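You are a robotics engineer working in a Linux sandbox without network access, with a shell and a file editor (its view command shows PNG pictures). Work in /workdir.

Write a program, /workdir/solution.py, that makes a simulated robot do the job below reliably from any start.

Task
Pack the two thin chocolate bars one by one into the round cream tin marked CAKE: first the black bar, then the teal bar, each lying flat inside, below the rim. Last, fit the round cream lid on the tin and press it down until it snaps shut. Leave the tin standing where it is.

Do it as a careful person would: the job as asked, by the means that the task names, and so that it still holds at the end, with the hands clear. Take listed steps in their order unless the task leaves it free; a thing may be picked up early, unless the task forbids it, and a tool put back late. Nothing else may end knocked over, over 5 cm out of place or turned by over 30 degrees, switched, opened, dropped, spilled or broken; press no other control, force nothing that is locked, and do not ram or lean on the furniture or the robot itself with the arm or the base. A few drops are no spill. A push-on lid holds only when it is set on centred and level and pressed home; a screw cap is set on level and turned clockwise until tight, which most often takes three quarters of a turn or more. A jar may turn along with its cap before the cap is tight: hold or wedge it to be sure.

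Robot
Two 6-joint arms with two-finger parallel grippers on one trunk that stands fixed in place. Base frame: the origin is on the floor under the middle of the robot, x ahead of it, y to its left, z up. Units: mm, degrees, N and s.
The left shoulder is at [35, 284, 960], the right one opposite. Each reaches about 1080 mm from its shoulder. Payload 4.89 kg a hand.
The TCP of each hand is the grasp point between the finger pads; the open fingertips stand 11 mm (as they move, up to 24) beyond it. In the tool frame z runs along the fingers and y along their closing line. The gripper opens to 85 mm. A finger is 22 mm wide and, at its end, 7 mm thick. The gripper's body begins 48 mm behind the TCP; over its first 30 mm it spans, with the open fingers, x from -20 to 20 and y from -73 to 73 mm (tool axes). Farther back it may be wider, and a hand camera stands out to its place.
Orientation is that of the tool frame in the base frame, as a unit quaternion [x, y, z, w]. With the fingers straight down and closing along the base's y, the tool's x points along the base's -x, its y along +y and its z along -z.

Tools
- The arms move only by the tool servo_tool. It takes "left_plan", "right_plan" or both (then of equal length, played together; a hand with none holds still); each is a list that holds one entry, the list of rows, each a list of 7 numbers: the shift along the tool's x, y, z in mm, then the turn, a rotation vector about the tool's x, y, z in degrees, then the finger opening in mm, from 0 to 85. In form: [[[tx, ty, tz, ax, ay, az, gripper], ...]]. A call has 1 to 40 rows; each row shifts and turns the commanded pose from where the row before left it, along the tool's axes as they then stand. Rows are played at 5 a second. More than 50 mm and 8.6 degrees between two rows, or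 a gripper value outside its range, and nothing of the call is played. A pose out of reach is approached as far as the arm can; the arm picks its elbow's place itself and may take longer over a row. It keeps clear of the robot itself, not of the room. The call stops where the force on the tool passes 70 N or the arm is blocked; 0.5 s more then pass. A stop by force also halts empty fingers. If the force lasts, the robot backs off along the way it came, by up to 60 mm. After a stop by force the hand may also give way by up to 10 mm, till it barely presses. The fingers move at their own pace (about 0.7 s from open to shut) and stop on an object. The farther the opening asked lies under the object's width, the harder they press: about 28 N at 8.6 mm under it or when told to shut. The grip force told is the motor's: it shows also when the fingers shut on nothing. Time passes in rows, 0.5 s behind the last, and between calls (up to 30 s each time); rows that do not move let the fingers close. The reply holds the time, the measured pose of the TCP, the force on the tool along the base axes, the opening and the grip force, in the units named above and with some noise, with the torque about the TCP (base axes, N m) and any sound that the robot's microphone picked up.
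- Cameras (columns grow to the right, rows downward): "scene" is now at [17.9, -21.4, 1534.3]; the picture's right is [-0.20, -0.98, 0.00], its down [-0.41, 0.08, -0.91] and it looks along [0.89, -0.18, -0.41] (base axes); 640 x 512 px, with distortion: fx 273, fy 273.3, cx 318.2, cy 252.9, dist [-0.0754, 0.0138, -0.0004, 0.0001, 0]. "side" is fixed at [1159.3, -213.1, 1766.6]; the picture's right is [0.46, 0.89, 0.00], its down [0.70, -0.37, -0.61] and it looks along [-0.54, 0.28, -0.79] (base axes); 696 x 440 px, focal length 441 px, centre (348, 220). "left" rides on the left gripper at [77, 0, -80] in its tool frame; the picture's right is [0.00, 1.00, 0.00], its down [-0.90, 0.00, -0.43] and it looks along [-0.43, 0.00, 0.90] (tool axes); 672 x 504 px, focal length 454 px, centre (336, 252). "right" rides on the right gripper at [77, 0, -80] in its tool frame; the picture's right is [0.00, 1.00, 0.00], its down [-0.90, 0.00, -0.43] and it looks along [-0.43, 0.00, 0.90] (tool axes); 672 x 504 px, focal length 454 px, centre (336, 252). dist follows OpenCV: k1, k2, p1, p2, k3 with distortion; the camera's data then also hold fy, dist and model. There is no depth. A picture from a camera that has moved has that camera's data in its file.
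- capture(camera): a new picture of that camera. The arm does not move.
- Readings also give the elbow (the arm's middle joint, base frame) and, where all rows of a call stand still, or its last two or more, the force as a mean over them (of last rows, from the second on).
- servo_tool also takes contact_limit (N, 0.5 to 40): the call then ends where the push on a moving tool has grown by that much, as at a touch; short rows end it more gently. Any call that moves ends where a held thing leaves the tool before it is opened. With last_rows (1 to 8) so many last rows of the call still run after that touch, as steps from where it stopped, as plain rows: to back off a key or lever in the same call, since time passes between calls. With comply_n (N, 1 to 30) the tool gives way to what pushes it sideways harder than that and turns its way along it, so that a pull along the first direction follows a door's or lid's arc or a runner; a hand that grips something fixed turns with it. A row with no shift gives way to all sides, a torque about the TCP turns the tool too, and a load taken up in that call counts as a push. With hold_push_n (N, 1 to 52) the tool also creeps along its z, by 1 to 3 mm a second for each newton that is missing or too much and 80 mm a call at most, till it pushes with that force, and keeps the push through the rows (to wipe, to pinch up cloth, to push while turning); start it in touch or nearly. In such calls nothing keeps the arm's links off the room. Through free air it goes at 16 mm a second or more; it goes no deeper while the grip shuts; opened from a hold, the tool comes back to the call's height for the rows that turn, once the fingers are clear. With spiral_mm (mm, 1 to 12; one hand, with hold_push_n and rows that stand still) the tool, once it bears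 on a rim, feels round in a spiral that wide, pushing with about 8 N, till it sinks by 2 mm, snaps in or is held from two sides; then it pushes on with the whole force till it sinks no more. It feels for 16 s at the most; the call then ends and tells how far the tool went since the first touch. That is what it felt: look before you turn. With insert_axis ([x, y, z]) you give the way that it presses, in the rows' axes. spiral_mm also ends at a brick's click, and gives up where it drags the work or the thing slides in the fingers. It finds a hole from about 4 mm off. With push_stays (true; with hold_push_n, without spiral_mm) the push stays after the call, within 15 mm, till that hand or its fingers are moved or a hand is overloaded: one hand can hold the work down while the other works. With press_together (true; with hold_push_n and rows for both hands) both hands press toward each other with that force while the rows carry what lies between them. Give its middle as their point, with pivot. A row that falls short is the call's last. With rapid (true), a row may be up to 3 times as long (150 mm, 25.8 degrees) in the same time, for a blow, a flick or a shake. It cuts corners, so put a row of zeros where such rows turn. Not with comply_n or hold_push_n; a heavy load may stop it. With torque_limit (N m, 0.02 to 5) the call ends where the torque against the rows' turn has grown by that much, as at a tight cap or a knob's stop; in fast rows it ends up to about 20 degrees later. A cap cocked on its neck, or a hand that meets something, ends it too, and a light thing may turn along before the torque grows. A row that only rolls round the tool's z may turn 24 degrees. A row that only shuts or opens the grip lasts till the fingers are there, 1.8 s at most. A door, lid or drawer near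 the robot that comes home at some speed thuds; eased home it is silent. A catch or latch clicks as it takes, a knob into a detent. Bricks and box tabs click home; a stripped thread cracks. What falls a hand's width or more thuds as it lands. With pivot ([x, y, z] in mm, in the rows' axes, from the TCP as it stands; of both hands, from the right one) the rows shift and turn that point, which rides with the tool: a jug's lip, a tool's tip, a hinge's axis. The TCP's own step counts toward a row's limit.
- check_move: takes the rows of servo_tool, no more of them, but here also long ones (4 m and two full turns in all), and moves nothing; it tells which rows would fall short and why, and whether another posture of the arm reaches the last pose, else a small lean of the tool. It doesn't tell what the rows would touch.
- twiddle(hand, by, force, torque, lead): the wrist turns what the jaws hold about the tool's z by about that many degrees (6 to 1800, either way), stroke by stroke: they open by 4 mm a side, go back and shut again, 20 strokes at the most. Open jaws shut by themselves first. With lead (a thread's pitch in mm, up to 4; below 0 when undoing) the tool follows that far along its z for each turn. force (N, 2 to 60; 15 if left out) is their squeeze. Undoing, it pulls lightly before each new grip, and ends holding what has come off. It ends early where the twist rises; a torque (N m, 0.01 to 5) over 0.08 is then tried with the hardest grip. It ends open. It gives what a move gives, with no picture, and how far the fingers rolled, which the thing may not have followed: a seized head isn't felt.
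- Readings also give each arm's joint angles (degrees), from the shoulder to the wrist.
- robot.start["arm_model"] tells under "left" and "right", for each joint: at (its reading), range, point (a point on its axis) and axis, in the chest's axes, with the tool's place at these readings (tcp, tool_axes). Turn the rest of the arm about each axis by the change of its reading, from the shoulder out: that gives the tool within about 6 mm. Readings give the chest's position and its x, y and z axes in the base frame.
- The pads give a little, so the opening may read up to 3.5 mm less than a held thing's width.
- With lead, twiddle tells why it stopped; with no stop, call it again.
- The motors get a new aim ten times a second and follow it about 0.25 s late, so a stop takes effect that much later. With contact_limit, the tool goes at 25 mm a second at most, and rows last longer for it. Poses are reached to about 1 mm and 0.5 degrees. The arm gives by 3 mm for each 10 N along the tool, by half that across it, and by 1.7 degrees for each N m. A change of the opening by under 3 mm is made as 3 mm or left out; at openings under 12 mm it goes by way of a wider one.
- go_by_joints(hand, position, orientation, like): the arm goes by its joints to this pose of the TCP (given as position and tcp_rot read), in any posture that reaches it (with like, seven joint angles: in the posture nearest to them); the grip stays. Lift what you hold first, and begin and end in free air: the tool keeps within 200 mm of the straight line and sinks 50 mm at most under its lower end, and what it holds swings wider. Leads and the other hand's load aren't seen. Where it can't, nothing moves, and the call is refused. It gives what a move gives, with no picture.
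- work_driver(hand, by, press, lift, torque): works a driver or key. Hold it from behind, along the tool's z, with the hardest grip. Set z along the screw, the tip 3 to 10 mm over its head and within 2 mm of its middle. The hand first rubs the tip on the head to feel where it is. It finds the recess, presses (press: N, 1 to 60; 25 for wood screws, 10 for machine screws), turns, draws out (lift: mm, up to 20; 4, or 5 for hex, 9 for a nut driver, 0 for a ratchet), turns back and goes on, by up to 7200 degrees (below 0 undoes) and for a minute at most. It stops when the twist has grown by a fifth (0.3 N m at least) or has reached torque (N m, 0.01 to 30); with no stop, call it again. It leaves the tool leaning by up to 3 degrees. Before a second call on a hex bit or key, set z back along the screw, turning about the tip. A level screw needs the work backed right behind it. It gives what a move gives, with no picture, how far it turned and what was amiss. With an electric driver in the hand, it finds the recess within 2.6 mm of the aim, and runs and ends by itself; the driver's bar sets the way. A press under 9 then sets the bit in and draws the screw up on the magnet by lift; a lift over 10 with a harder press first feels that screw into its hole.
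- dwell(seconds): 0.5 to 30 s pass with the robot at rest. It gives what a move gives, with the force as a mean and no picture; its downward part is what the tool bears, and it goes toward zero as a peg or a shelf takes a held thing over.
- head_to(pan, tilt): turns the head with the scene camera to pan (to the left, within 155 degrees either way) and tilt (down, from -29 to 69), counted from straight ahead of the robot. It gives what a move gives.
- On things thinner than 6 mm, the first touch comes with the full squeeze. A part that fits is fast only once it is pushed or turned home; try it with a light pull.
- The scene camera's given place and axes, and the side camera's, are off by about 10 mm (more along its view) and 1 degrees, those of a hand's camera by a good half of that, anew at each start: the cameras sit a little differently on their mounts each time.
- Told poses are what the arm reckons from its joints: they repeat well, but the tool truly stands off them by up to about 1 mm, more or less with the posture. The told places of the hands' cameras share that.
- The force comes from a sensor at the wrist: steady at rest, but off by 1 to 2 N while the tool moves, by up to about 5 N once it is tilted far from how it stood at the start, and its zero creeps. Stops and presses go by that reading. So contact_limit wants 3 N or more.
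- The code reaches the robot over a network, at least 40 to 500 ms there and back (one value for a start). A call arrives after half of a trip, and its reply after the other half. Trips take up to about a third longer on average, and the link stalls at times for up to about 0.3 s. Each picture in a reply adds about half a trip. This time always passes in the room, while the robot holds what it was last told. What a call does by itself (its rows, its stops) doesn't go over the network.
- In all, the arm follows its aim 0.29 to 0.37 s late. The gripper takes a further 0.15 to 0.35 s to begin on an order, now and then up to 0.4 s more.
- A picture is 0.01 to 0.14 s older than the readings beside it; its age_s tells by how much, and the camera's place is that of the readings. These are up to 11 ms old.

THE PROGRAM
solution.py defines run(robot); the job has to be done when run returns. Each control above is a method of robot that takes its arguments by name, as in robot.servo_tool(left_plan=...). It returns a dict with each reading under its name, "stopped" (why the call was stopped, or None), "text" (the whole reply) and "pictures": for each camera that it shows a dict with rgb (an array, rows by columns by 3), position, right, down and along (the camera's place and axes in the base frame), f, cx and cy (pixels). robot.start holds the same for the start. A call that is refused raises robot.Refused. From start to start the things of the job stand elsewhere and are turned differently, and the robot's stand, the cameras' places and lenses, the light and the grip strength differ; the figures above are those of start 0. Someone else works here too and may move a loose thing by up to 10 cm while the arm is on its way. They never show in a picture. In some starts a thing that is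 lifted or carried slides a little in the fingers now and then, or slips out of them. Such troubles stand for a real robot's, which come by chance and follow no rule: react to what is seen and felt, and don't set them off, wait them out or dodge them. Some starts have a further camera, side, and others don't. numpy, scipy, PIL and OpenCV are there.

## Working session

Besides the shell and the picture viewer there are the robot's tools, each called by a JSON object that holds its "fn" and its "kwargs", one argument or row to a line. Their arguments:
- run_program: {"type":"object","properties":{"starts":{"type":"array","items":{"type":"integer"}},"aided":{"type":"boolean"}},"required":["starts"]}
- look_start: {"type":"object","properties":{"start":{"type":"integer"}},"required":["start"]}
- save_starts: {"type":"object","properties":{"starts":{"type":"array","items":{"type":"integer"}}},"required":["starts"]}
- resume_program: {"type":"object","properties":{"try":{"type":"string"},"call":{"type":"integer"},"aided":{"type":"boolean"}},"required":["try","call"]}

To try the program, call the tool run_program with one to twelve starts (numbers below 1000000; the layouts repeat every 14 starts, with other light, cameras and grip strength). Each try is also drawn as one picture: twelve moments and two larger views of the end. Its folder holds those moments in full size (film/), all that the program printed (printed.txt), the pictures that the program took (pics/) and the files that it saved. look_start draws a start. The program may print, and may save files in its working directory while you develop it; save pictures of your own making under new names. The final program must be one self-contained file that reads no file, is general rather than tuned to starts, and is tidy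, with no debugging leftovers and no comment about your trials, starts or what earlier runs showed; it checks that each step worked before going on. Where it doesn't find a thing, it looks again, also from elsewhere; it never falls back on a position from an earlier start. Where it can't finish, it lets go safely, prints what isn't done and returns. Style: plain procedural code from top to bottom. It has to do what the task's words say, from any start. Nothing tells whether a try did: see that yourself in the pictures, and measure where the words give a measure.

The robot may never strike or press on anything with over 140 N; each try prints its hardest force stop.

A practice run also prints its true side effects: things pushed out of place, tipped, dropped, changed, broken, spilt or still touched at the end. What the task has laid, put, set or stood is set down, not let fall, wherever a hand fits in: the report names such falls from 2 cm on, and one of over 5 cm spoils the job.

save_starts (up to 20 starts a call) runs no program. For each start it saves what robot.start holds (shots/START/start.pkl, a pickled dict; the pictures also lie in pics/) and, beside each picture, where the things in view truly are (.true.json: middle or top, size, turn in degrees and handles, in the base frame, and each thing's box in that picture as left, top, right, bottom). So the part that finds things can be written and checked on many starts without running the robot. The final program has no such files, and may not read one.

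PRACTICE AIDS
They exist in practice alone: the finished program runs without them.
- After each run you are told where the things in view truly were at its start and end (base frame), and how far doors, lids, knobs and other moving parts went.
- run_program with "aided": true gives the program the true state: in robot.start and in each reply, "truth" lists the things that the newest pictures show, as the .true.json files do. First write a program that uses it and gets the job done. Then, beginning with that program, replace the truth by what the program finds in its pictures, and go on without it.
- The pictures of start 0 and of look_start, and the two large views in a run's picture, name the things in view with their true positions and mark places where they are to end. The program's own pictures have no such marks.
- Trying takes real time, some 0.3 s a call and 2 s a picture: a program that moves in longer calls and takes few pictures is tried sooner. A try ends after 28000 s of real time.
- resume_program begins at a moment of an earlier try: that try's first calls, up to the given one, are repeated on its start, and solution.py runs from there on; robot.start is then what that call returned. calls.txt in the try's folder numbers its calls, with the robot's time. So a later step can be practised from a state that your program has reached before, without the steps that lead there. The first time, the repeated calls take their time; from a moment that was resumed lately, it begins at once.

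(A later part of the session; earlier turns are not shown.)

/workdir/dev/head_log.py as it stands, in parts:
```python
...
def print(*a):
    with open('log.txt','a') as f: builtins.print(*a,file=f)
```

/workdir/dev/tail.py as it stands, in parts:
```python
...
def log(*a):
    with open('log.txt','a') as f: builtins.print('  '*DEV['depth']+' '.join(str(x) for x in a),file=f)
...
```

```bash
cd /workdir; wc -l src/*; sed -E 's/\[(choc|bisc|lid) /[/g' runs/008_start3/log.txt | cut -c1-200
```

```text
  108 src/1_head.py
  313 src/2_vision.py
  233 src/3_arms.py
  223 src/4_bars.py
  149 src/5_lid.py
 1026 total
> calibrate left
  #pic 1 left [[742.0, -121.0, 887.0] y91 t0] [[780.0, -300.0, 887.0] y-90 t0] [[753.0, 100.0, 922.0] y17 t0] [[790.0, 340.0, 897.0] y-90 t0]
  = see_rim 964.50 0.50 -> {rim [757.8  94.7 964.5] r93.6 s0.89}
  #pic 2 left [[742.0, -121.0, 887.0] y91 t0] [[780.0, -300.0, 887.0] y-90 t0] [[753.0, 100.0, 922.0] y17 t0] [[790.0, 340.0, 897.0] y-90 t0]
  = see_rim 964.50 0.45 -> {rim [749.9  99.9 964.5] r91.1 s0.96}
  #pic 3 left [[742.0, -121.0, 887.0] y91 t0] [[780.0, -300.0, 887.0] y-90 t0] [[753.0, 100.0, 922.0] y17 t0] [[790.0, 340.0, 897.0] y-90 t0]
  = see_rim 964.50 0.45 -> {rim [754.3  93.1 964.5] r93.1 s0.89}
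  #pic 4 left [[742.0, -121.0, 887.0] y91 t0] [[780.0, -300.0, 887.0] y-90 t0] [[753.0, 100.0, 922.0] y17 t0] [[790.0, 340.0, 897.0] y-90 t0]
  = see_rim 964.50 0.45 -> {rim [758.1  97.7 964.5] r91.1 s0.97}
  #pic 5 left [[742.0, -121.0, 887.0] y91 t0] [[780.0, -300.0, 887.0] y-90 t0] [[753.0, 100.0, 922.0] y17 t0] [[790.0, 340.0, 897.0] y-90 t0]
  = see_rim 964.50 0.45 -> {rim [755.7 106.3 964.5] r93.0 s0.96}
  #pic 6 left [[742.0, -121.0, 887.0] y91 t0] [[780.0, -300.0, 887.0] y-90 t0] [[753.0, 100.0, 922.0] y17 t0] [[790.0, 340.0, 897.0] y-90 t0]
  = see_rim 964.50 0.45 -> {rim [751.9 103.6 964.5] r91.0 s0.94}
  = fit_mount -> ([ -0.3  -3.  -15.1   0.4   0.3  -0.4],[754.1 100.  963.5],0.19)
> calibrate right
  #pic 7 right [[742.0, -121.0, 887.0] y91 t0] [[780.0, -300.0, 887.0] y-90 t0] [[753.0, 100.0, 922.0] y17 t0]
  = see_rim 963.48 0.50 -> {rim [752.9 106.2 963.5] r100.1 s0.75}
  #pic 8 right [[742.0, -121.0, 887.0] y91 t0] [[780.0, -300.0, 887.0] y-90 t0] [[753.0, 100.0, 922.0] y17 t0] [[790.0, 340.0, 897.0] y-90 t0]
  = see_rim 963.48 0.45 -> {rim [754.2  97.3 963.5] r100.3 s0.99}
  #pic 9 right [[742.0, -121.0, 887.0] y91 t0] [[780.0, -300.0, 887.0] y-90 t0] [[753.0, 100.0, 922.0] y17 t0] [[790.0, 340.0, 897.0] y-90 t0]
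  = see_rim 963.48 0.45 -> {rim [749.9  99.7 963.5] r99.2 s0.79}
  #pic 10 right [[742.0, -121.0, 887.0] y91 t0] [[780.0, -300.0, 887.0] y-90 t0] [[753.0, 100.0, 922.0] y17 t0] [[790.0, 340.0, 897.0] y-90 t0]
  = see_rim 963.48 0.45 -> {rim [751.9 101.9 963.5] r100.8 s0.92}
  #pic 11 right [[742.0, -121.0, 887.0] y91 t0] [[780.0, -300.0, 887.0] y-90 t0] [[753.0, 100.0, 922.0] y17 t0] [[790.0, 340.0, 897.0] y-90 t0]
  = see_rim 963.48 0.45 -> {rim [756.2 100.8 963.5] r99.8 s0.92}
  #pic 12 right [[742.0, -121.0, 887.0] y91 t0] [[780.0, -300.0, 887.0] y-90 t0] [[753.0, 100.0, 922.0] y17 t0] [[790.0, 340.0, 897.0] y-90 t0]
  = see_rim 963.48 0.45 -> {rim [755.5  99.2 963.5] r100.2 s0.98}
  = fit_mount -> ([-1.1  1.8  5.1  0.2 -0.3  0. ],[753.1  99.9 964.9],0.26)
> find_bar teal
  #pic 13 right [[742.0, -121.0, 887.0] y91 t0] [[780.0, -300.0, 887.0] y-90 t0] [[753.0, 100.0, 922.0] y17 t0]
  = see_rim 964.86 0.40 -> None
  = see_bar teal -> <[ 779.4 -298.8  893.4] yaw-90.3 tilt0.0>
  #pic 14 right [[742.0, -121.0, 887.0] y91 t0] [[780.0, -300.0, 887.0] y-90 t0] [[753.0, 100.0, 922.0] y17 t0]
  = see_rim 964.86 0.40 -> None
  = see_bar teal -> <[ 780.3 -299.2  893.4] yaw-90.3 tilt0.0>
= find_bar -> <[ 780.3 -299.2  893.4] yaw-90.3 tilt0.0>
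> find_bar black
  #pic 15 right [[742.0, -121.0, 887.0] y91 t0] [[780.0, -300.0, 887.0] y-90 t0] [[753.0, 100.0, 922.0] y17 t0]
  = see_rim 964.86 0.40 -> None
  = see_bar black -> <[ 742.3 -122.1  893.4] yaw90.8 tilt0.0>
  #pic 16 right [[742.0, -121.0, 887.0] y91 t0] [[780.0, -300.0, 887.0] y-90 t0] [[753.0, 100.0, 922.0] y17 t0]
  = see_rim 964.86 0.40 -> None
  = see_bar black -> <[ 742.2 -122.   893.4] yaw90.8 tilt0.0>
= find_bar -> <[ 742.2 -122.   893.4] yaw90.8 tilt0.0>
> pack_bar black
  > find_bar black
    #pic 17 right [[742.0, -121.0, 887.0] y91 t0] [[780.0, -300.0, 887.0] y-90 t0] [[753.0, 100.0, 922.0] y17 t0]
    = see_rim 964.86 0.40 -> None
    = see_bar black -> <[ 742.1 -121.7  893.4] yaw90.8 tilt0.0>
  = find_bar -> <[ 742.1 -121.7  893.4] yaw90.8 tilt0.0>
  = plan_grasp black -> (right,<[0.  0.  5.3] yaw0.0 tilt-22.0>)
  #pic 18 right [[802.0, -97.0, 887.0] y105 t0] [[780.0, -300.0, 887.0] y-90 t0] [[753.0, 100.0, 922.0] y17 t0]
  = see_rim 964.86 0.40 -> None
  = see_bar black -> <[802.  -98.2 893.4] yaw104.8 tilt0.0>
  > find_bar black
    #pic 19 right [[802.0, -97.0, 887.0] y105 t0] [[780.0, -300.0, 887.0] y-90 t0] [[753.0, 100.0, 922.0] y17 t0]
    = see_rim 964.86 0.40 -> None
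    = see_bar black -> <[802.4 -98.  893.4] yaw104.7 tilt0.0>
    #pic 20 right [[802.0, -97.0, 887.0] y105 t0] [[780.0, -300.0, 887.0] y-90 t0] [[753.0, 100.0, 922.0] y17 t0]
    = see_rim 964.86 0.40 -> None
    = see_bar black -> <[802.5 -97.5 893.4] yaw104.6 tilt0.0>
  = find_bar -> <[802.5 -97.5 893.4] yaw104.6 tilt0.0>
  = plan_grasp black -> (right,<[0.  0.  5.3] yaw0.0 tilt-22.0>)
  #pic 21 right [[802.0, -97.0, 887.0] y105 t0] [[780.0, -300.0, 887.0] y-90 t0] [[753.0, 100.0, 922.0] y17 t0] [[790.0, 340.0, 897.0] y-90 t0]
  = see_rim 964.86 0.40 -> None
  = see_bar black -> <[801.8 -97.5 893.4] yaw104.7 tilt0.0>
  > take_hold right <[801.8 -97.5 898.7] yaw104.7 tilt-22.0> [-0. -0.  1.] True 76
    !! touch [0.6, 0.6, -0.2] [0.0, 0.8, 0.5] t=129.6
    = feel_down right -> -4.38
  = take_hold -> True
  > lay_in_tin right black <[-0.2  0.1  5.1] yaw0.2 tilt-22.0>
    #pic 22 right [[802.0, -97.0, 994.0] y105 t0] [[780.0, -300.0, 887.0] y-90 t0] [[753.0, 100.0, 922.0] y17 t0]
    = check_hold right black -> <[-0.1 -0.1  5.3] yaw0.3 tilt-22.5>
    = see_rim 964.86 0.20 -> None
    #pic 23 right [[754.0, 101.0, 995.0] y105 t1] [[780.0, -300.0, 887.0] y-90 t0] [[753.0, 100.0, 922.0] y17 t0] [[790.0, 340.0, 897.0] y-90 t0]
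    = check_hold right black -> <[-0.2 -0.4  5.2] yaw0.2 tilt-22.1>
    = see_rim 964.86 0.20 -> {rim [752.8  99.8 964.9] r97.5 s0.55}
    !! touch [0.3, 0.0, -0.2] [-0.5, 0.5, 0.0] t=147.5
    = feel_down right -> -0.03
  = lay_in_tin -> True
  > find_bar black
    #pic 24 right [[753.0, 101.0, 891.0] y105 t0] [[780.0, -300.0, 887.0] y-90 t0] [[753.0, 100.0, 922.0] y17 t0] [[790.0, 340.0, 897.0] y-90 t0]
    = see_rim 964.86 0.40 -> {rim [753.1 100.3 964.9] r97.5 s0.60}
    = see_bar black -> <[753.3 100.2 897.4] yaw104.7 tilt0.0>
  = find_bar -> <[753.3 100.2 897.4] yaw104.7 tilt0.0>
> pack_bar teal
  > find_bar teal
    #pic 25 right [[753.0, 101.0, 891.0] y105 t0] [[780.0, -300.0, 887.0] y-90 t0] [[753.0, 100.0, 922.0] y17 t0]
    = see_rim 964.86 0.40 -> None
    = see_bar teal -> <[ 780.2 -299.   893.4] yaw-90.3 tilt0.0>
  = find_bar -> <[ 780.2 -299.   893.4] yaw-90.3 tilt0.0>
  = plan_grasp teal -> (right,<[0.  0.  5.3] yaw180.0 tilt-22.0>)
  #pic 26 right [[753.0, 101.0, 891.0] y105 t0] [[780.0, -300.0, 887.0] y-90 t0] [[753.0, 100.0, 922.0] y17 t0]
  = see_rim 964.86 0.40 -> None
  = see_bar teal -> <[ 779.6 -298.4  893.4] yaw-90.4 tilt0.0>
  > take_hold right <[ 779.6 -298.4  898.7] yaw89.6 tilt-22.0> [0. 0. 1.] True 76
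    !! touch [0.1, 0.1, -0.1] [-0.1, 1.0, 0.6] t=176.1
    = feel_down right -> -4.28
  = take_hold -> True
  > lay_in_tin right teal <[ 0.2 -0.2  5. ] yaw-179.9 tilt-22.0>
    #pic 27 right [[753.0, 101.0, 891.0] y105 t0] [[779.0, -300.0, 995.0] y-90 t1] [[753.0, 100.0, 922.0] y17 t0]
    = check_hold right teal -> <[-0.2  0.2  5. ] yaw-179.8 tilt-22.3>
    = see_rim 964.86 0.20 -> None
    #pic 28 right [[753.0, 101.0, 891.0] y105 t0] [[752.0, 99.0, 994.0] y-74 t0] [[753.0, 100.0, 922.0] y17 t0] [[790.0, 340.0, 897.0] y-90 t0]
    = check_hold right teal -> <[-0.6  0.   5.6] yaw-179.7 tilt-22.1>
    = see_rim 964.86 0.20 -> {rim [752.9 100.  964.9] r97.5 s0.59}
    !! touch [0.0, 0.5, -0.1] [0.2, 0.6, 0.5] t=194.1
    = feel_down right -> -0.41
  = lay_in_tin -> True
  > find_bar teal
    #pic 29 right [[753.0, 101.0, 891.0] y105 t0] [[754.0, 99.0, 903.0] y-74 t1] [[753.0, 100.0, 922.0] y17 t0] [[790.0, 340.0, 897.0] y-90 t0]
    = see_rim 964.86 0.40 -> {rim [753.2 100.  964.9] r97.5 s0.60}
    = see_bar teal -> <[753.6 100.  910.4] yaw-74.1 tilt0.0>
  = find_bar -> <[753.6 100.  910.4] yaw-74.1 tilt0.0>
> close_tin
  > find_lid None
    #pic 30 left [[753.0, 101.0, 891.0] y105 t0] [[754.0, 99.0, 903.0] y-74 t1] [[753.0, 100.0, 922.0] y17 t0] [[790.0, 340.0, 897.0] y-90 t0]
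    = see_lid 880.36 -> <[790.1 341.5 894.8] yaw-0.0 tilt0.0>
    #pic 31 left [[753.0, 101.0, 891.0] y105 t0] [[754.0, 99.0, 903.0] y-74 t1] [[753.0, 100.0, 922.0] y17 t0] [[790.0, 340.0, 897.0] y-90 t0]
    = see_lid 880.36 -> <[790.9 340.1 895.4] yaw0.0 tilt0.0>
  = find_lid -> <[790.9 340.1 895.4] yaw0.0 tilt0.0>
  > sight_tin
    #pic 32 left [[753.0, 101.0, 891.0] y105 t0] [[754.0, 99.0, 903.0] y-74 t1] [[753.0, 100.0, 922.0] y17 t0] [[790.0, 340.0, 897.0] y-90 t0]
    = see_rim 964.86 0.40 -> {rim [753.7 100.3 964.9] r97.5 s0.68}
    #pic 33 right [[753.0, 101.0, 891.0] y105 t0] [[754.0, 99.0, 903.0] y-74 t1] [[753.0, 100.0, 922.0] y17 t0] [[790.0, 340.0, 897.0] y-90 t0]
    = see_rim 964.86 0.25 -> {rim [753.   99.  964.9] r97.5 s0.84}
  = plan_knob_grasp -> <[ 0.   0.  28.6] yaw155.3 tilt0.0>
  #pic 34 left [[753.0, 101.0, 891.0] y105 t0] [[754.0, 99.0, 903.0] y-74 t1] [[753.0, 100.0, 922.0] y17 t0] [[790.0, 340.0, 897.0] y-90 t0]
  = see_lid 880.36 -> <[791.5 339.4 895.3] yaw0.0 tilt0.0>
  > take_hold left <[791.5 339.4 924. ] yaw155.3 tilt0.0> [0. 0. 1.] True 22
    !! touch [0.3, 0.6, 0.9] [2.1, 4.2, -2.8] t=246.4
    = feel_down left -> -4.25
  = take_hold -> True
  > fit_lid_on_tin <[ 0.2  0.2 28.7] yaw155.3 tilt-0.3>
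    #pic 35 left [[753.0, 101.0, 891.0] y105 t0] [[754.0, 99.0, 903.0] y-74 t1] [[753.0, 100.0, 922.0] y17 t0] [[790.0, 339.0, 1003.0] y-90 t0]
    = check_lid_hold -> <[ 0.2  0.2 28.7] yaw155.3 tilt-0.3>
    #pic 36 left [[753.0, 101.0, 891.0] y105 t0] [[754.0, 99.0, 903.0] y-74 t1] [[753.0, 100.0, 922.0] y17 t0] [[752.0, 101.0, 1004.0] y-90 t0]
    = check_lid_hold -> <[ 0.2  0.2 28.7] yaw155.3 tilt-0.3>
    #pic 37 right [[753.0, 101.0, 891.0] y105 t0] [[754.0, 99.0, 903.0] y-74 t1] [[753.0, 100.0, 922.0] y17 t0] [[752.0, 101.0, 1004.0] y-90 t0]
    = see_rim 964.86 0.25 -> {rim [753.1  99.  964.9] r97.5 s0.43}
    !! touch [0.4, 0.0, 0.7] [2.2, 4.4, -3.3] t=263.4
    = feel_down left -> -0.25
    > press_lid
      !! heard: snap t=266.4
      !! touch [-0.4, 0.2, 1.2] [1.7, 3.7, -3.4] t=266.4
  = fit_lid_on_tin -> <[754.2  99.4 966.5] yaw0.0 tilt0.3>
  > find_lid <[754.2  99.4 966.5] yaw0.0 tilt0.3>
    #pic 38 left [[753.0, 101.0, 891.0] y105 t0] [[753.0, 99.0, 903.0] y-74 t1] [[753.0, 100.0, 922.0] y17 t0] [[753.0, 100.0, 968.0] y-90 t0]
    = see_lid 880.36 -> <[752.9 100.8 966.5] yaw0.0 tilt1.3>
  = find_lid -> <[752.9 100.8 966.5] yaw0.0 tilt1.3>
cpu 9.31221202
```

```bash
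cd /workdir; cat > dev/summ.py <<'E'
import sys,glob,re
for pat in sys.argv[1:]:
  for run in sorted(glob.glob(f'runs/{pat}_*'),key=lambda r:(r[5:8],int(r.split('start')[1]))):
    L=open(run+'/log.txt').read().split('\n'); T='\n'.join(L)
    c=lambda s:T.count(s)
    pics=[l for l in L if '#pic' in l]
    odd=sorted(set(re.sub(r' t=.*','',l.strip())[3:50] for l in L if '!!' in l and 'touch' not in l and 'snap' not in l))
    fd=[l.split('-> ')[1] for l in L if '= feel_down' in l]
    last=[l for l in L if '= see_lid' in l][-1:] 
    print(run[5:],'pics',len(pics),'hold',c('> take_hold'),'fail',c('take_hold -> False'),'lay',c('> lay_in_tin'),'slide',c('> slide_bar'),'lid',c('> fit_lid_on_tin'),'press',c('> press_lid'),'snap',c('heard: snap'),'miss',[l.split(',')[-1][:-1] for l in L if 'fit_mount' in l],'touch',' '.join(fd),'end',last[0].split('->')[1].split(']')[0][-6:]+last[0].split('tilt')[-1].join(' t') if last else '',odd)
E
```

```text
(no output)
```

{"fn": "run_program", "kwargs": {
  "starts": [19,23,14,16,0,1,2,5,9,12,13,7],
  "aided": true
}}

```text
start 19: the program ran to its end; ended at 269 s after 114 calls; force stops 0; side effects: none; picture: runs/009_start19/film.png
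truly, at the start (base frame, mm): chocolate bar middle [853.0, -94.0, 887.0], turned 146.0 degrees; cake box top [829.0, 109.0, 884.0], turned 1.0 degrees; chocolate bar middle [827.0, -290.0, 887.0], turned 178.0 degrees; biscuit tin middle [829.0, 109.0, 922.0], turned 1.0 degrees
truly, at the end (base frame, mm): chocolate bar middle [829.0, 108.0, 891.0], turned -166.0 degrees; cake box top [830.0, 108.0, 884.0], turned 1.0 degrees; chocolate bar middle [829.0, 108.0, 903.0], turned -161.0 degrees; biscuit tin middle [830.0, 108.0, 922.0], turned 1.0 degrees
truly, parts that move: baking cupboard drawer slides from 0 (shut) to 475 (open) mm: 0 at the start, 0 to 0 on the way, 0 at the end; oven door turns from 0 (shut) to 88 (open) degrees: -0 at the start, -0 to -0 on the way, -0 at the end; crockery cupboard door turns from 0 (shut) to 108 (open) degrees: 0 at the start, 0 to 0 on the way, 0 at the end
Both bars lie in the tin, and the lid has snapped shut.

start 23: the program ran to its end; ended at 282 s after 138 calls; force stops 0; side effects: none; picture: runs/009_start23/film.png
truly, at the start (base frame, mm): chocolate bar middle [794.0, -182.0, 887.0], turned 180.0 degrees; cake box top [814.0, 49.0, 884.0], turned 80.0 degrees; chocolate bar middle [741.0, -367.0, 887.0], turned 82.0 degrees; biscuit tin middle [814.0, 49.0, 922.0], turned 80.0 degrees; lid middle [790.0, 290.0, 897.0], turned -90.0 degrees
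truly, at the end (base frame, mm): chocolate bar middle [815.0, 49.0, 891.0], turned -172.0 degrees; cake box top [815.0, 49.0, 884.0], turned 80.0 degrees; chocolate bar middle [814.0, 51.0, 903.0], turned 93.0 degrees; biscuit tin middle [815.0, 49.0, 922.0], turned 80.0 degrees
truly, parts that move: baking cupboard drawer slides from 0 (shut) to 475 (open) mm: 0 at the start, 0 to 0 on the way, 0 at the end; oven door turns from 0 (shut) to 88 (open) degrees: -0 at the start, -0 to -0 on the way, -0 at the end; crockery cupboard door turns from 0 (shut) to 108 (open) degrees: 0 at the start, 0 to 0 on the way, 0 at the end
Both bars lie in the tin, and the lid has snapped shut.

start 14: the program ran to its end; ended at 264 s after 125 calls; force stops 0; side effects: none; picture: runs/009_start14/film.png
truly, at the start (base frame, mm): chocolate bar middle [820.0, -95.0, 887.0], turned 113.0 degrees; cake box top [809.0, 116.0, 884.0], turned 86.0 degrees; chocolate bar middle [754.0, -289.0, 887.0], turned -98.0 degrees; biscuit tin middle [809.0, 116.0, 922.0], turned 86.0 degrees; lid middle [840.0, 340.0, 897.0], turned -90.0 degrees
truly, at the end (base frame, mm): chocolate bar middle [808.0, 115.0, 891.0], turned -175.0 degrees; cake box top [808.0, 116.0, 884.0], turned 86.0 degrees; chocolate bar middle [809.0, 114.0, 903.0], turned -113.0 degrees; biscuit tin middle [808.0, 116.0, 922.0], turned 86.0 degrees
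truly, parts that move: baking cupboard drawer slides from 0 (shut) to 475 (open) mm: 0 at the start, 0 to 0 on the way, 0 at the end; oven door turns from 0 (shut) to 88 (open) degrees: -0 at the start, -0 to -0 on the way, -0 at the end; crockery cupboard door turns from 0 (shut) to 108 (open) degrees: 0 at the start, 0 to 0 on the way, 0 at the end
Both bars lie in the tin, and the lid has snapped shut.

start 16: the program ran to its end; ended at 268 s after 131 calls; force stops 0; side effects: none; picture: runs/009_start16/film.png
truly, at the start (base frame, mm): chocolate bar middle [742.0, -40.0, 887.0], turned 34.0 degrees; cake box top [820.0, 150.0, 884.0], turned -90.0 degrees; chocolate bar middle [721.0, -208.0, 887.0], turned 162.0 degrees; biscuit tin middle [820.0, 150.0, 922.0], turned -90.0 degrees; lid middle [790.0, 390.0, 897.0], turned -90.0 degrees
truly, at the end (base frame, mm): chocolate bar middle [822.0, 151.0, 891.0], turned 42.0 degrees; cake box top [821.0, 151.0, 884.0], turned -90.0 degrees; chocolate bar middle [820.0, 150.0, 903.0], turned -162.0 degrees; biscuit tin middle [821.0, 151.0, 922.0], turned -90.0 degrees; oven glove middle [756.0, -519.0, 894.0], turned -86.0 degrees
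truly, parts that move: baking cupboard drawer slides from 0 (shut) to 475 (open) mm: 0 at the start, 0 to 0 on the way, 0 at the end; crockery cupboard door turns from 0 (shut) to 108 (open) degrees: 0 at the start, 0 to 0 on the way, 0 at the end
Both bars lie in the tin, and the lid has snapped shut.

start 0: the program ran to its end; ended at 265 s after 109 calls; force stops 0; side effects: none; picture: runs/009_start0/film.png
truly, at the start (base frame, mm): chocolate bar middle [820.0, -95.0, 887.0], turned 113.0 degrees; cake box top [809.0, 116.0, 884.0], turned 86.0 degrees; chocolate bar middle [754.0, -289.0, 887.0], turned -98.0 degrees; biscuit tin middle [809.0, 116.0, 922.0], turned 86.0 degrees
truly, at the end (base frame, mm): chocolate bar middle [808.0, 116.0, 891.0], turned -175.0 degrees; cake box top [809.0, 116.0, 884.0], turned 86.0 degrees; chocolate bar middle [809.0, 115.0, 903.0], turned -106.0 degrees; biscuit tin middle [809.0, 116.0, 922.0], turned 86.0 degrees
truly, parts that move: baking cupboard drawer slides from 0 (shut) to 475 (open) mm: 0 at the start, 0 to 0 on the way, 0 at the end; crockery cupboard door turns from 0 (shut) to 108 (open) degrees: 0 at the start, 0 to 0 on the way, 0 at the end
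Both bars lie in the tin, and the lid has snapped shut.

start 1: the program ran to its end; ended at 294 s after 129 calls; force stops 0; side effects: none; picture: runs/009_start1/film.png
truly, at the start (base frame, mm): chocolate bar middle [680.0, -207.0, 887.0], turned 91.0 degrees; cake box top [753.0, 11.0, 884.0], turned 0.0 degrees; chocolate bar middle [780.0, -300.0, 887.0], turned -90.0 degrees; biscuit tin middle [753.0, 11.0, 922.0], turned 0.0 degrees
truly, at the end (base frame, mm): chocolate bar middle [752.0, 12.0, 891.0], turned 107.0 degrees; cake box top [753.0, 11.0, 884.0], turned 0.0 degrees; chocolate bar middle [752.0, 12.0, 903.0], turned -66.0 degrees; biscuit tin middle [753.0, 11.0, 922.0], turned 0.0 degrees
truly, parts that move: baking cupboard drawer slides from 0 (shut) to 475 (open) mm: 0 at the start, 0 to 0 on the way, 0 at the end; oven door turns from 0 (shut) to 88 (open) degrees: -0 at the start, -0 to -0 on the way, -0 at the end; crockery cupboard door turns from 0 (shut) to 108 (open) degrees: 0 at the start, 0 to 0 on the way, 0 at the end
Both bars lie in the tin, and the lid has snapped shut.

start 2: the program ran to its end; ended at 263 s after 114 calls; force stops 0; side effects: none; picture: runs/009_start2/film.png
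truly, at the start (base frame, mm): chocolate bar middle [742.0, -40.0, 887.0], turned 34.0 degrees; cake box top [820.0, 150.0, 884.0], turned -90.0 degrees; chocolate bar middle [721.0, -208.0, 887.0], turned 162.0 degrees; biscuit tin middle [820.0, 150.0, 922.0], turned -90.0 degrees
truly, at the end (base frame, mm): chocolate bar middle [822.0, 153.0, 891.0], turned 42.0 degrees; cake box top [821.0, 152.0, 884.0], turned -90.0 degrees; chocolate bar middle [821.0, 151.0, 903.0], turned -166.0 degrees; biscuit tin middle [821.0, 152.0, 922.0], turned -90.0 degrees; oven glove middle [757.0, -519.0, 894.0], turned -86.0 degrees
truly, parts that move: baking cupboard drawer slides from 0 (shut) to 475 (open) mm: 0 at the start, 0 to 0 on the way, 0 at the end; crockery cupboard door turns from 0 (shut) to 108 (open) degrees: 0 at the start, 0 to 0 on the way, 0 at the end
Both bars lie in the tin, and the lid has snapped shut.

start 5: the program ran to its end; ended at 301 s after 138 calls; force stops 0; side effects: none; picture: runs/009_start5/film.png
truly, at the start (base frame, mm): chocolate bar middle [853.0, -94.0, 887.0], turned 146.0 degrees; cake box top [829.0, 109.0, 884.0], turned 1.0 degrees; chocolate bar middle [827.0, -290.0, 887.0], turned 178.0 degrees; biscuit tin middle [829.0, 109.0, 922.0], turned 1.0 degrees
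truly, at the end (base frame, mm): chocolate bar middle [829.0, 109.0, 891.0], turned -165.0 degrees; cake box top [829.0, 109.0, 884.0], turned 1.0 degrees; chocolate bar middle [828.0, 109.0, 903.0], turned -164.0 degrees; biscuit tin middle [829.0, 109.0, 922.0], turned 1.0 degrees
truly, parts that move: baking cupboard drawer slides from 0 (shut) to 475 (open) mm: 0 at the start, 0 to 0 on the way, 0 at the end; oven door turns from 0 (shut) to 88 (open) degrees: -0 at the start, -0 to -0 on the way, -0 at the end; crockery cupboard door turns from 0 (shut) to 108 (open) degrees: 0 at the start, 0 to 0 on the way, 0 at the end
Both bars lie in the tin, and the lid has snapped shut.

start 9: the program ran to its end; ended at 258 s after 123 calls; force stops 0; side effects: none; picture: runs/009_start9/film.png
truly, at the start (base frame, mm): chocolate bar middle [794.0, -182.0, 887.0], turned 180.0 degrees; cake box top [814.0, 49.0, 884.0], turned 80.0 degrees; chocolate bar middle [741.0, -367.0, 887.0], turned 82.0 degrees; biscuit tin middle [814.0, 49.0, 922.0], turned 80.0 degrees
truly, at the end (base frame, mm): chocolate bar middle [814.0, 49.0, 891.0], turned 86.0 degrees; cake box top [814.0, 49.0, 884.0], turned 80.0 degrees; chocolate bar middle [814.0, 49.0, 903.0], turned 90.0 degrees; biscuit tin middle [814.0, 49.0, 922.0], turned 80.0 degrees
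truly, parts that move: baking cupboard drawer slides from 0 (shut) to 475 (open) mm: 0 at the start, 0 to 0 on the way, 0 at the end; oven door turns from 0 (shut) to 88 (open) degrees: -0 at the start, -0 to -0 on the way, -0 at the end; crockery cupboard door turns from 0 (shut) to 108 (open) degrees: 0 at the start, 0 to 0 on the way, 0 at the end
Both bars lie in the tin, and the lid has snapped shut.

start 12: the program ran to its end; ended at 309 s after 146 calls; force stops 0; side effects: none; picture: runs/009_start12/film.png
truly, at the start (base frame, mm): chocolate bar middle [830.0, -70.0, 887.0], turned -90.0 degrees; cake box top [775.0, 145.0, 884.0], turned 92.0 degrees; chocolate bar middle [850.0, -260.0, 887.0], turned -70.0 degrees; biscuit tin middle [775.0, 145.0, 922.0], turned 92.0 degrees
truly, at the end (base frame, mm): chocolate bar middle [774.0, 145.0, 891.0], turned -98.0 degrees; cake box top [774.0, 145.0, 884.0], turned 92.0 degrees; chocolate bar middle [775.0, 146.0, 903.0], turned -6.0 degrees; biscuit tin middle [774.0, 145.0, 922.0], turned 92.0 degrees
truly, parts that move: baking cupboard drawer slides from 0 (shut) to 475 (open) mm: 0 at the start, 0 to 0 on the way, 0 at the end; oven door turns from 0 (shut) to 88 (open) degrees: -0 at the start, -0 to -0 on the way, -0 at the end; crockery cupboard door turns from 0 (shut) to 108 (open) degrees: 0 at the start, 0 to 0 on the way, 0 at the end
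Both bars lie in the tin, and the lid has snapped shut.

start 13: the program ran to its end; ended at 255 s after 122 calls; force stops 0; side effects: none; picture: runs/009_start13/film.png
truly, at the start (base frame, mm): chocolate bar middle [756.0, -89.0, 887.0], turned -32.0 degrees; cake box top [796.0, 122.0, 884.0], turned -86.0 degrees; chocolate bar middle [780.0, -300.0, 887.0], turned -90.0 degrees; biscuit tin middle [796.0, 122.0, 922.0], turned -86.0 degrees; lid middle [790.0, 340.0, 897.0], turned -90.0 degrees
truly, at the end (base frame, mm): chocolate bar middle [795.0, 122.0, 891.0], turned -8.0 degrees; cake box top [795.0, 122.0, 884.0], turned -86.0 degrees; chocolate bar middle [795.0, 121.0, 903.0], turned -106.0 degrees; biscuit tin middle [795.0, 122.0, 922.0], turned -86.0 degrees
truly, parts that move: baking cupboard drawer slides from 0 (shut) to 475 (open) mm: 0 at the start, 0 to 0 on the way, 0 at the end; oven door turns from 0 (shut) to 88 (open) degrees: -0 at the start, -0 to -0 on the way, -0 at the end; crockery cupboard door turns from 0 (shut) to 108 (open) degrees: 0 at the start, 0 to 0 on the way, 0 at the end
Both bars lie in the tin, and the lid has snapped shut.

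start 7: the program ran to its end; ended at 253 s after 124 calls; force stops 0; side effects: none; picture: runs/009_start7/film.png
truly, at the start (base frame, mm): chocolate bar middle [800.0, -71.0, 887.0], turned 35.0 degrees; cake box top [820.0, 150.0, 884.0], turned -90.0 degrees; chocolate bar middle [813.0, -246.0, 887.0], turned 5.0 degrees; biscuit tin middle [820.0, 150.0, 922.0], turned -90.0 degrees
truly, at the end (base frame, mm): chocolate bar middle [822.0, 151.0, 891.0], turned 43.0 degrees; cake box top [821.0, 150.0, 884.0], turned -90.0 degrees; chocolate bar middle [822.0, 151.0, 903.0], turned 22.0 degrees; biscuit tin middle [821.0, 150.0, 922.0], turned -90.0 degrees; oven glove middle [756.0, -519.0, 894.0], turned -86.0 degrees
truly, parts that move: baking cupboard drawer slides from 0 (shut) to 475 (open) mm: 0 at the start, 0 to 0 on the way, 0 at the end; oven door turns from 0 (shut) to 88 (open) degrees: -0 at the start, -0 to -0 on the way, -0 at the end
Both bars lie in the tin, and the lid has snapped shut.
```

```bash
cd /workdir; python dev/summ.py 009; grep -h "check_hold\|check_lid_hold" runs/009_start{14,16,5,12}/log.txt | cut -c5-100 | head -40
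```

```text
009_start0 pics 35 hold 3 fail 0 lay 2 slide 0 lid 1 press 1 snap 1 miss ['0.16', '0.39'] touch -4.06 0.39 -3.76 0.48 -4.89 2.21 end  967.8 0.5>t []
009_start1 pics 46 hold 3 fail 0 lay 2 slide 0 lid 1 press 1 snap 1 miss ['0.19', '1.05', '0.20'] touch -3.69 0.30 -3.39 1.73 -4.71 1.53 end  967.5 1.4>t []
009_start2 pics 37 hold 3 fail 0 lay 2 slide 0 lid 1 press 1 snap 1 miss ['0.15', '0.22'] touch -3.20 0.68 -2.90 0.31 None 6.84 end  968.6 0.3>t []
009_start5 pics 41 hold 4 fail 0 lay 3 slide 0 lid 1 press 1 snap 1 miss ['0.22', '0.30'] touch -3.48 0.29 -3.28 -3.38 0.32 -3.14 1.85 end  966.6 1.2>t ['stopped in row 6 (right hand): the held thing l']
009_start7 pics 38 hold 3 fail 0 lay 2 slide 0 lid 1 press 1 snap 1 miss ['0.27', '0.33'] touch -3.64 0.43 -3.64 -0.62 -4.95 2.49 end  968.5 0.7>t []
009_start9 pics 39 hold 3 fail 0 lay 2 slide 0 lid 1 press 1 snap 1 miss ['0.14', '0.54'] touch -4.31 0.05 -4.31 0.19 -5.79 1.47 end  968.1 0.6>t []
009_start12 pics 43 hold 5 fail 0 lay 2 slide 0 lid 3 press 1 snap 1 miss ['0.21', '0.44'] touch -3.75 -0.14 -3.55 0.30 -2.30 -2.60 -2.30 -0.48 end  965.1 1.5>t ['stopped in row 5 (left hand): the held thing le']
009_start13 pics 40 hold 3 fail 0 lay 2 slide 0 lid 1 press 2 snap 1 miss ['0.19', '0.47'] touch -3.82 -0.24 -3.52 0.04 -3.69 6.77 0.36 end  966.2 0.3>t []
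009_start14 pics 43 hold 3 fail 0 lay 2 slide 0 lid 1 press 1 snap 1 miss ['0.16', '0.56'] touch -4.16 -0.54 -3.96 -0.86 -3.96 12.28 -0.42 end  966.2 1.4>t []
009_start16 pics 40 hold 4 fail 0 lay 3 slide 0 lid 1 press 1 snap 1 miss ['0.20', '0.19'] touch -3.84 0.18 -3.44 51.21 None -0.42 None 3.67 end  968.9 0.2>t ['stopped in row 2 (right hand): the held thing l']
009_start19 pics 35 hold 3 fail 0 lay 2 slide 0 lid 1 press 1 snap 1 miss ['0.23', '0.36'] touch -3.75 -0.45 -3.45 -0.25 None 3.44 end  968.2 0.9>t []
009_start23 pics 43 hold 4 fail 0 lay 3 slide 0 lid 1 press 2 snap 1 miss ['0.18', '0.50'] touch -3.37 -0.23 -3.47 -3.57 0.30 -4.76 1.97 0.47 end  968.1 0.7>t ['heard: thud', 'stopped in row 7 (right hand): the held thing l']
= check_hold right black -> <[-0.5  0.3  5.4] yaw180.0 tilt-22.0>
= check_hold right black -> <[ 1.7 -0.  10.7] yaw-179.1 tilt-23.2>
= check_hold right black -> <[ 1.6 -0.  10.3] yaw-179.2 tilt-23.4>
= check_hold right teal -> <[-0.2  0.   6.4] yaw179.9 tilt-22.1>
= check_hold right teal -> <[-0.2  0.3  6.8] yaw180.0 tilt-21.9>
= check_lid_hold -> <[ 0.5  0.1 28.9] yaw157.7 tilt-0.5>
= check_lid_hold -> <[ 0.5  0.1 28.9] yaw157.7 tilt-0.5>
= check_lid_hold -> <[ 0.5  0.1 28.9] yaw157.7 tilt-0.5>
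= check_lid_hold -> <[ 0.5  0.1 28.9] yaw157.7 tilt-0.5>
= check_hold right black -> <[-0.5  0.2  6.6] yaw0.3 tilt-22.4>
= check_hold right black -> <[-0.9  0.3  6.4] yaw0.2 tilt-22.1>
= check_hold right teal -> <[0.3 0.2 6. ] yaw-179.9 tilt-21.9>
= check_hold right teal -> <[ 2.9 -0.4 12.1] yaw-178.7 tilt-25.6>
= check_hold right teal -> <[ 2.3 -0.2 10.5] yaw-178.6 tilt-25.5>
= check_hold right teal -> <[-1.1  0.5  6.3] yaw-179.7 tilt-19.9>
= check_hold right teal -> <[-0.9  0.6  6.3] yaw-179.7 tilt-20.2>
= check_lid_hold -> <[ 0.1  1.6 29.7] yaw160.7 tilt-2.8>
= check_lid_hold -> <[ 0.1  1.6 29.7] yaw160.7 tilt-2.8>
= check_hold right black -> <[0.1 0.4 6.1] yaw-179.5 tilt-21.5>
= check_hold right black -> <[0.3 0.4 6.5] yaw-179.6 tilt-21.5>
= check_hold right teal -> <[0.8 0.4 6.5] yaw176.5 tilt-22.2>
= check_hold right teal -> <[-0.   0.2  5.9] yaw179.9 tilt-21.9>
= check_hold right teal -> <[-0.2  0.1  6. ] yaw179.8 tilt-21.7>
= check_lid_hold -> <[-0.2  0.7 29.6] yaw157.6 tilt-0.0>
= check_lid_hold -> <[-0.5  1.7 30.9] yaw157.6 tilt-4.4>
= check_lid_hold -> <[-0.5  1.7 30.9] yaw157.6 tilt-4.4>
= check_hold right black -> <[-0.3 -0.3  6. ] yaw179.5 tilt-21.5>
= check_hold right black -> <[-0.2 -0.1  6.1] yaw179.4 tilt-21.4>
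= check_hold right teal -> <[-0.7  1.   6. ] yaw-0.1 tilt-21.9>
= check_hold right teal -> <[-0.3  0.7  5.7] yaw-0.1 tilt-21.9>
= check_lid_hold -> <[-0.1  0.3 31.5] yaw159.1 tilt-1.9>
= check_lid_hold -> <[-0.1  0.3 31.5] yaw159.1 tilt-1.9>
```

```bash
cd /workdir; lid(){ sed -n '/> close_tin/,$p' runs/009_start$1/log.txt | sed -E 's/\[choc [^t]*t[0-9]+\] ?//g; s/^ +//' | cut -c1-130 | grep -v "find_lid"; }; lid 2; echo; lid 14 | tail -22
```

```text
> close_tin
#pic 29 left [bisc [820.0, 150.0, 922.0] y-90 t0] [lid [790.0, 390.0, 897.0] y-90 t0]
= see_lid 878.68 -> <[790.8 389.7 898.1] yaw-0.0 tilt0.0>
#pic 30 left [bisc [820.0, 150.0, 922.0] y-90 t0] [lid [790.0, 390.0, 897.0] y-90 t0]
= see_lid 878.68 -> <[791.  390.3 897.4] yaw0.0 tilt0.0>
> sight_tin
#pic 31 left [bisc [820.0, 150.0, 922.0] y-90 t0] [lid [790.0, 390.0, 897.0] y-90 t0]
= see_rim 963.18 0.40 -> {rim [822.2 150.8 963.2] r97.5 s0.44}
#pic 32 right [bisc [820.0, 150.0, 922.0] y-90 t0] [lid [790.0, 390.0, 897.0] y-90 t0]
= see_rim 963.18 0.25 -> {rim [819.7 151.1 963.2] r97.5 s0.79}
= plan_knob_grasp -> <[ 0.   0.  28.6] yaw160.5 tilt0.0>
#pic 33 left [bisc [820.0, 150.0, 922.0] y-90 t0] [lid [790.0, 390.0, 897.0] y-90 t0]
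= see_lid 878.68 -> <[791.2 389.9 897.1] yaw0.0 tilt0.0>
> take_hold left <[791.2 389.9 925.8] yaw160.5 tilt0.0> [0. 0. 1.] True 22
= feel_down left -> None
= take_hold -> True
> fit_lid_on_tin <[ 0.5 -0.1 29.2] yaw160.5 tilt-0.3>
#pic 34 left [bisc [820.0, 150.0, 922.0] y-90 t0] [lid [790.0, 391.0, 1000.0] y-90 t0]
= check_lid_hold -> <[ 0.5 -0.1 29.2] yaw160.5 tilt-0.3>
#pic 35 left [bisc [820.0, 150.0, 922.0] y-90 t0] [lid [822.0, 152.0, 1000.0] y-90 t0]
= check_lid_hold -> <[ 0.5 -0.1 29.2] yaw160.5 tilt-0.3>
#pic 36 right [bisc [820.0, 150.0, 922.0] y-90 t0] [lid [822.0, 152.0, 1000.0] y-90 t0]
= see_rim 963.18 0.25 -> {rim [819.6 150.9 963.2] r97.5 s0.43}
!! touch [-1.1, -1.8, -1.6] [-3.1, -1.0, 2.0] t=236.9
= feel_down left -> 6.84
> press_lid
!! heard: snap t=240.8
!! touch [0.2, -0.5, 0.7] [-3.0, -0.9, 2.0] t=240.8
= fit_lid_on_tin -> <[822.2 150.6 965.1] yaw-0.0 tilt0.4>
#pic 37 left [bisc [821.0, 152.0, 922.0] y-90 t0] [lid [821.0, 152.0, 968.0] y-88 t0]
= see_lid 878.68 -> <[821.3 151.6 968.6] yaw-0.0 tilt0.3>
cpu 8.492235541000001

= check_lid_hold -> <[ 0.5  0.1 28.9] yaw157.7 tilt-0.5>
#pic 38 right [bisc [809.0, 116.0, 922.0] y86 t0] [lid [809.0, 117.0, 1003.0] y-90 t0]
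= see_rim 964.04 0.25 -> {rim [809.3 116.1 964. ] r97.5 s0.43}
#pic 39 left [bisc [809.0, 116.0, 922.0] y86 t0] [lid [808.0, 115.0, 1003.0] y-90 t0]
= check_lid_hold -> <[ 0.5  0.1 28.9] yaw157.7 tilt-0.5>
#pic 40 right [bisc [809.0, 116.0, 922.0] y86 t0] [lid [808.0, 115.0, 1003.0] y-90 t0]
= see_rim 964.04 0.25 -> {rim [809.3 116.  964. ] r97.5 s0.39}
!! touch [-0.7, -0.3, -1.2] [2.1, -0.8, -2.0] t=234.0
= feel_down left -> 12.28
#pic 41 left [bisc [809.0, 116.0, 922.0] y86 t0] [lid [808.0, 115.0, 1003.0] y-90 t1]
= check_lid_hold -> <[ 0.5  0.1 28.9] yaw157.7 tilt-0.5>
#pic 42 right [bisc [809.0, 116.0, 922.0] y86 t0] [lid [808.0, 115.0, 1003.0] y-90 t1]
= see_rim 964.04 0.25 -> {rim [809.3 116.  964. ] r97.5 s0.40}
!! touch [-0.1, 0.1, -1.9] [2.2, -0.3, -1.9] t=239.8
= feel_down left -> -0.42
> press_lid
!! heard: snap t=242.6
!! touch [-0.9, 0.5, 0.9] [1.7, -0.1, -0.8] t=242.6
= fit_lid_on_tin -> <[809.6 114.3 966.3] yaw-0.0 tilt0.4>
#pic 43 left [bisc [808.0, 116.0, 922.0] y86 t0] [lid [808.0, 116.0, 968.0] y-90 t0]
= see_lid 879.54 -> <[810.6 115.3 966.2] yaw0.0 tilt1.4>
cpu 8.732310382
```

```bash
cd /workdir; sed -n '/> pack_bar teal/,/> close_tin/p' runs/009_start16/log.txt | sed -E 's/\[(choc|bisc|lid) /[/g; s/^ +//' | cut -c1-150 | sed -n '14,44p' | grep -v see_rim; sed -n '/> calibrate right/,/> find_bar teal/p' runs/009_start1/log.txt | grep -v "#pic" | cut -c1-100 | head -16
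```

```text
= take_hold -> True
> lay_in_tin right teal <[ 0.4 -0.7  5.9] yaw-179.7 tilt-22.0>
#pic 24 right [[821.0, 150.0, 891.0] y42 t0] [[721.0, -208.0, 994.0] y162 t0] [[820.0, 150.0, 922.0] y-90 t0]
= check_hold right teal -> <[0.3 0.2 6. ] yaw-179.9 tilt-21.9>
#pic 25 right [[821.0, 150.0, 891.0] y42 t0] [[821.0, 149.0, 988.0] y-166 t4] [[820.0, 150.0, 922.0] y-90 t0] [[790.0, 390.0, 897.0] y-90 t0]
= check_hold right teal -> <[ 2.9 -0.4 12.1] yaw-178.7 tilt-25.6>
#pic 26 right [[821.0, 150.0, 891.0] y42 t0] [[820.0, 149.0, 997.0] y-166 t0] [[820.0, 150.0, 922.0] y-90 t0] [[790.0, 390.0, 897.0] y-90 t0]
= check_hold right teal -> <[ 2.3 -0.2 10.5] yaw-178.6 tilt-25.5>
!! stopped in row 2 (right hand): the held thing left the tool; the commanded pose is now the measured one t=139.8
= feel_down right -> 51.21
> put_back right
= lay_in_tin -> False
> find_bar teal
#pic 27 right [[821.0, 150.0, 891.0] y42 t0] [[819.0, 143.0, 903.0] y-169 t2] [[820.0, 150.0, 922.0] y-90 t0] [[790.0, 390.0, 897.0] y-90 t0]
= see_bar teal -> <[819.  144.2 909.3] yaw-168.8 tilt0.0>
= find_bar -> <[819.  144.2 909.3] yaw-168.8 tilt0.0>
= plan_grasp teal -> (right,<[0.  0.  5.3] yaw180.0 tilt-22.0>)
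#pic 28 right [[821.0, 150.0, 891.0] y42 t0] [[819.0, 143.0, 903.0] y-169 t2] [[820.0, 150.0, 922.0] y-90 t0] [[790.0, 390.0, 897.0] y-90 t0]
= see_bar teal -> <[819.3 144.1 909.3] yaw-168.6 tilt0.0>
> take_hold right <[819.3 144.1 914.6] yaw11.4 tilt-22.0> [-0. -0.  1.] False 76
= feel_down right -> None
= take_hold -> True
> lay_in_tin right teal <[-0.2  0.1  5.9] yaw179.9 tilt-21.7>
#pic 29 right [[821.0, 150.0, 891.0] y42 t0] [[818.0, 142.0, 994.0] y-169 t2] [[820.0, 150.0, 922.0] y-90 t0] [[790.0, 390.0, 897.0] y-90 t0]
= check_hold right teal -> <[-1.1  0.5  6.3] yaw-179.7 tilt-19.9>
> calibrate right
  = see_rim 964.72 0.50 -> {rim [755.9  15.4 964.7] r95.1 s0.89}
  = see_rim 964.72 0.45 -> {rim [752.3   7.9 964.7] r93.5 s0.97}
  = see_rim 964.72 0.45 -> {rim [751.5  13.1 964.7] r93.6 s0.66}
  = see_rim 964.72 0.45 -> {rim [754.8  16.8 964.7] r93.8 s0.95}
  = see_rim 964.72 0.45 -> {rim [758.1  14.1 964.7] r95.0 s1.00}
  = see_rim 964.72 0.45 -> {rim [756.3   7.8 964.7] r93.6 s0.96}
  = fit_mount -> ([-4.8 -2.1 -9.   0.   0.1 -0.1],[754.6  12.  963.9],1.05)
  = see_rim 964.72 0.50 -> {rim [755.4  19.3 964.7] r95.4 s0.93}
  = see_rim 964.72 0.45 -> {rim [752.4   8.2 964.7] r93.5 s0.98}
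  = see_rim 964.72 0.45 -> {rim [751.3  11.9 964.7] r94.5 s0.74}
  = see_rim 964.72 0.45 -> {rim [754.5  16.7 964.7] r93.7 s0.95}
  = see_rim 964.72 0.45 -> {rim [758.2  14.5 964.7] r95.1 s0.94}
  = see_rim 964.72 0.45 -> {rim [756.5   8.2 964.7] r93.6 s0.94}
  = fit_mount -> ([-5.  -1.1 -9.8  0.2  0.2  0.3],[754.3  11.9 964.8],0.20)
> find_bar teal
```

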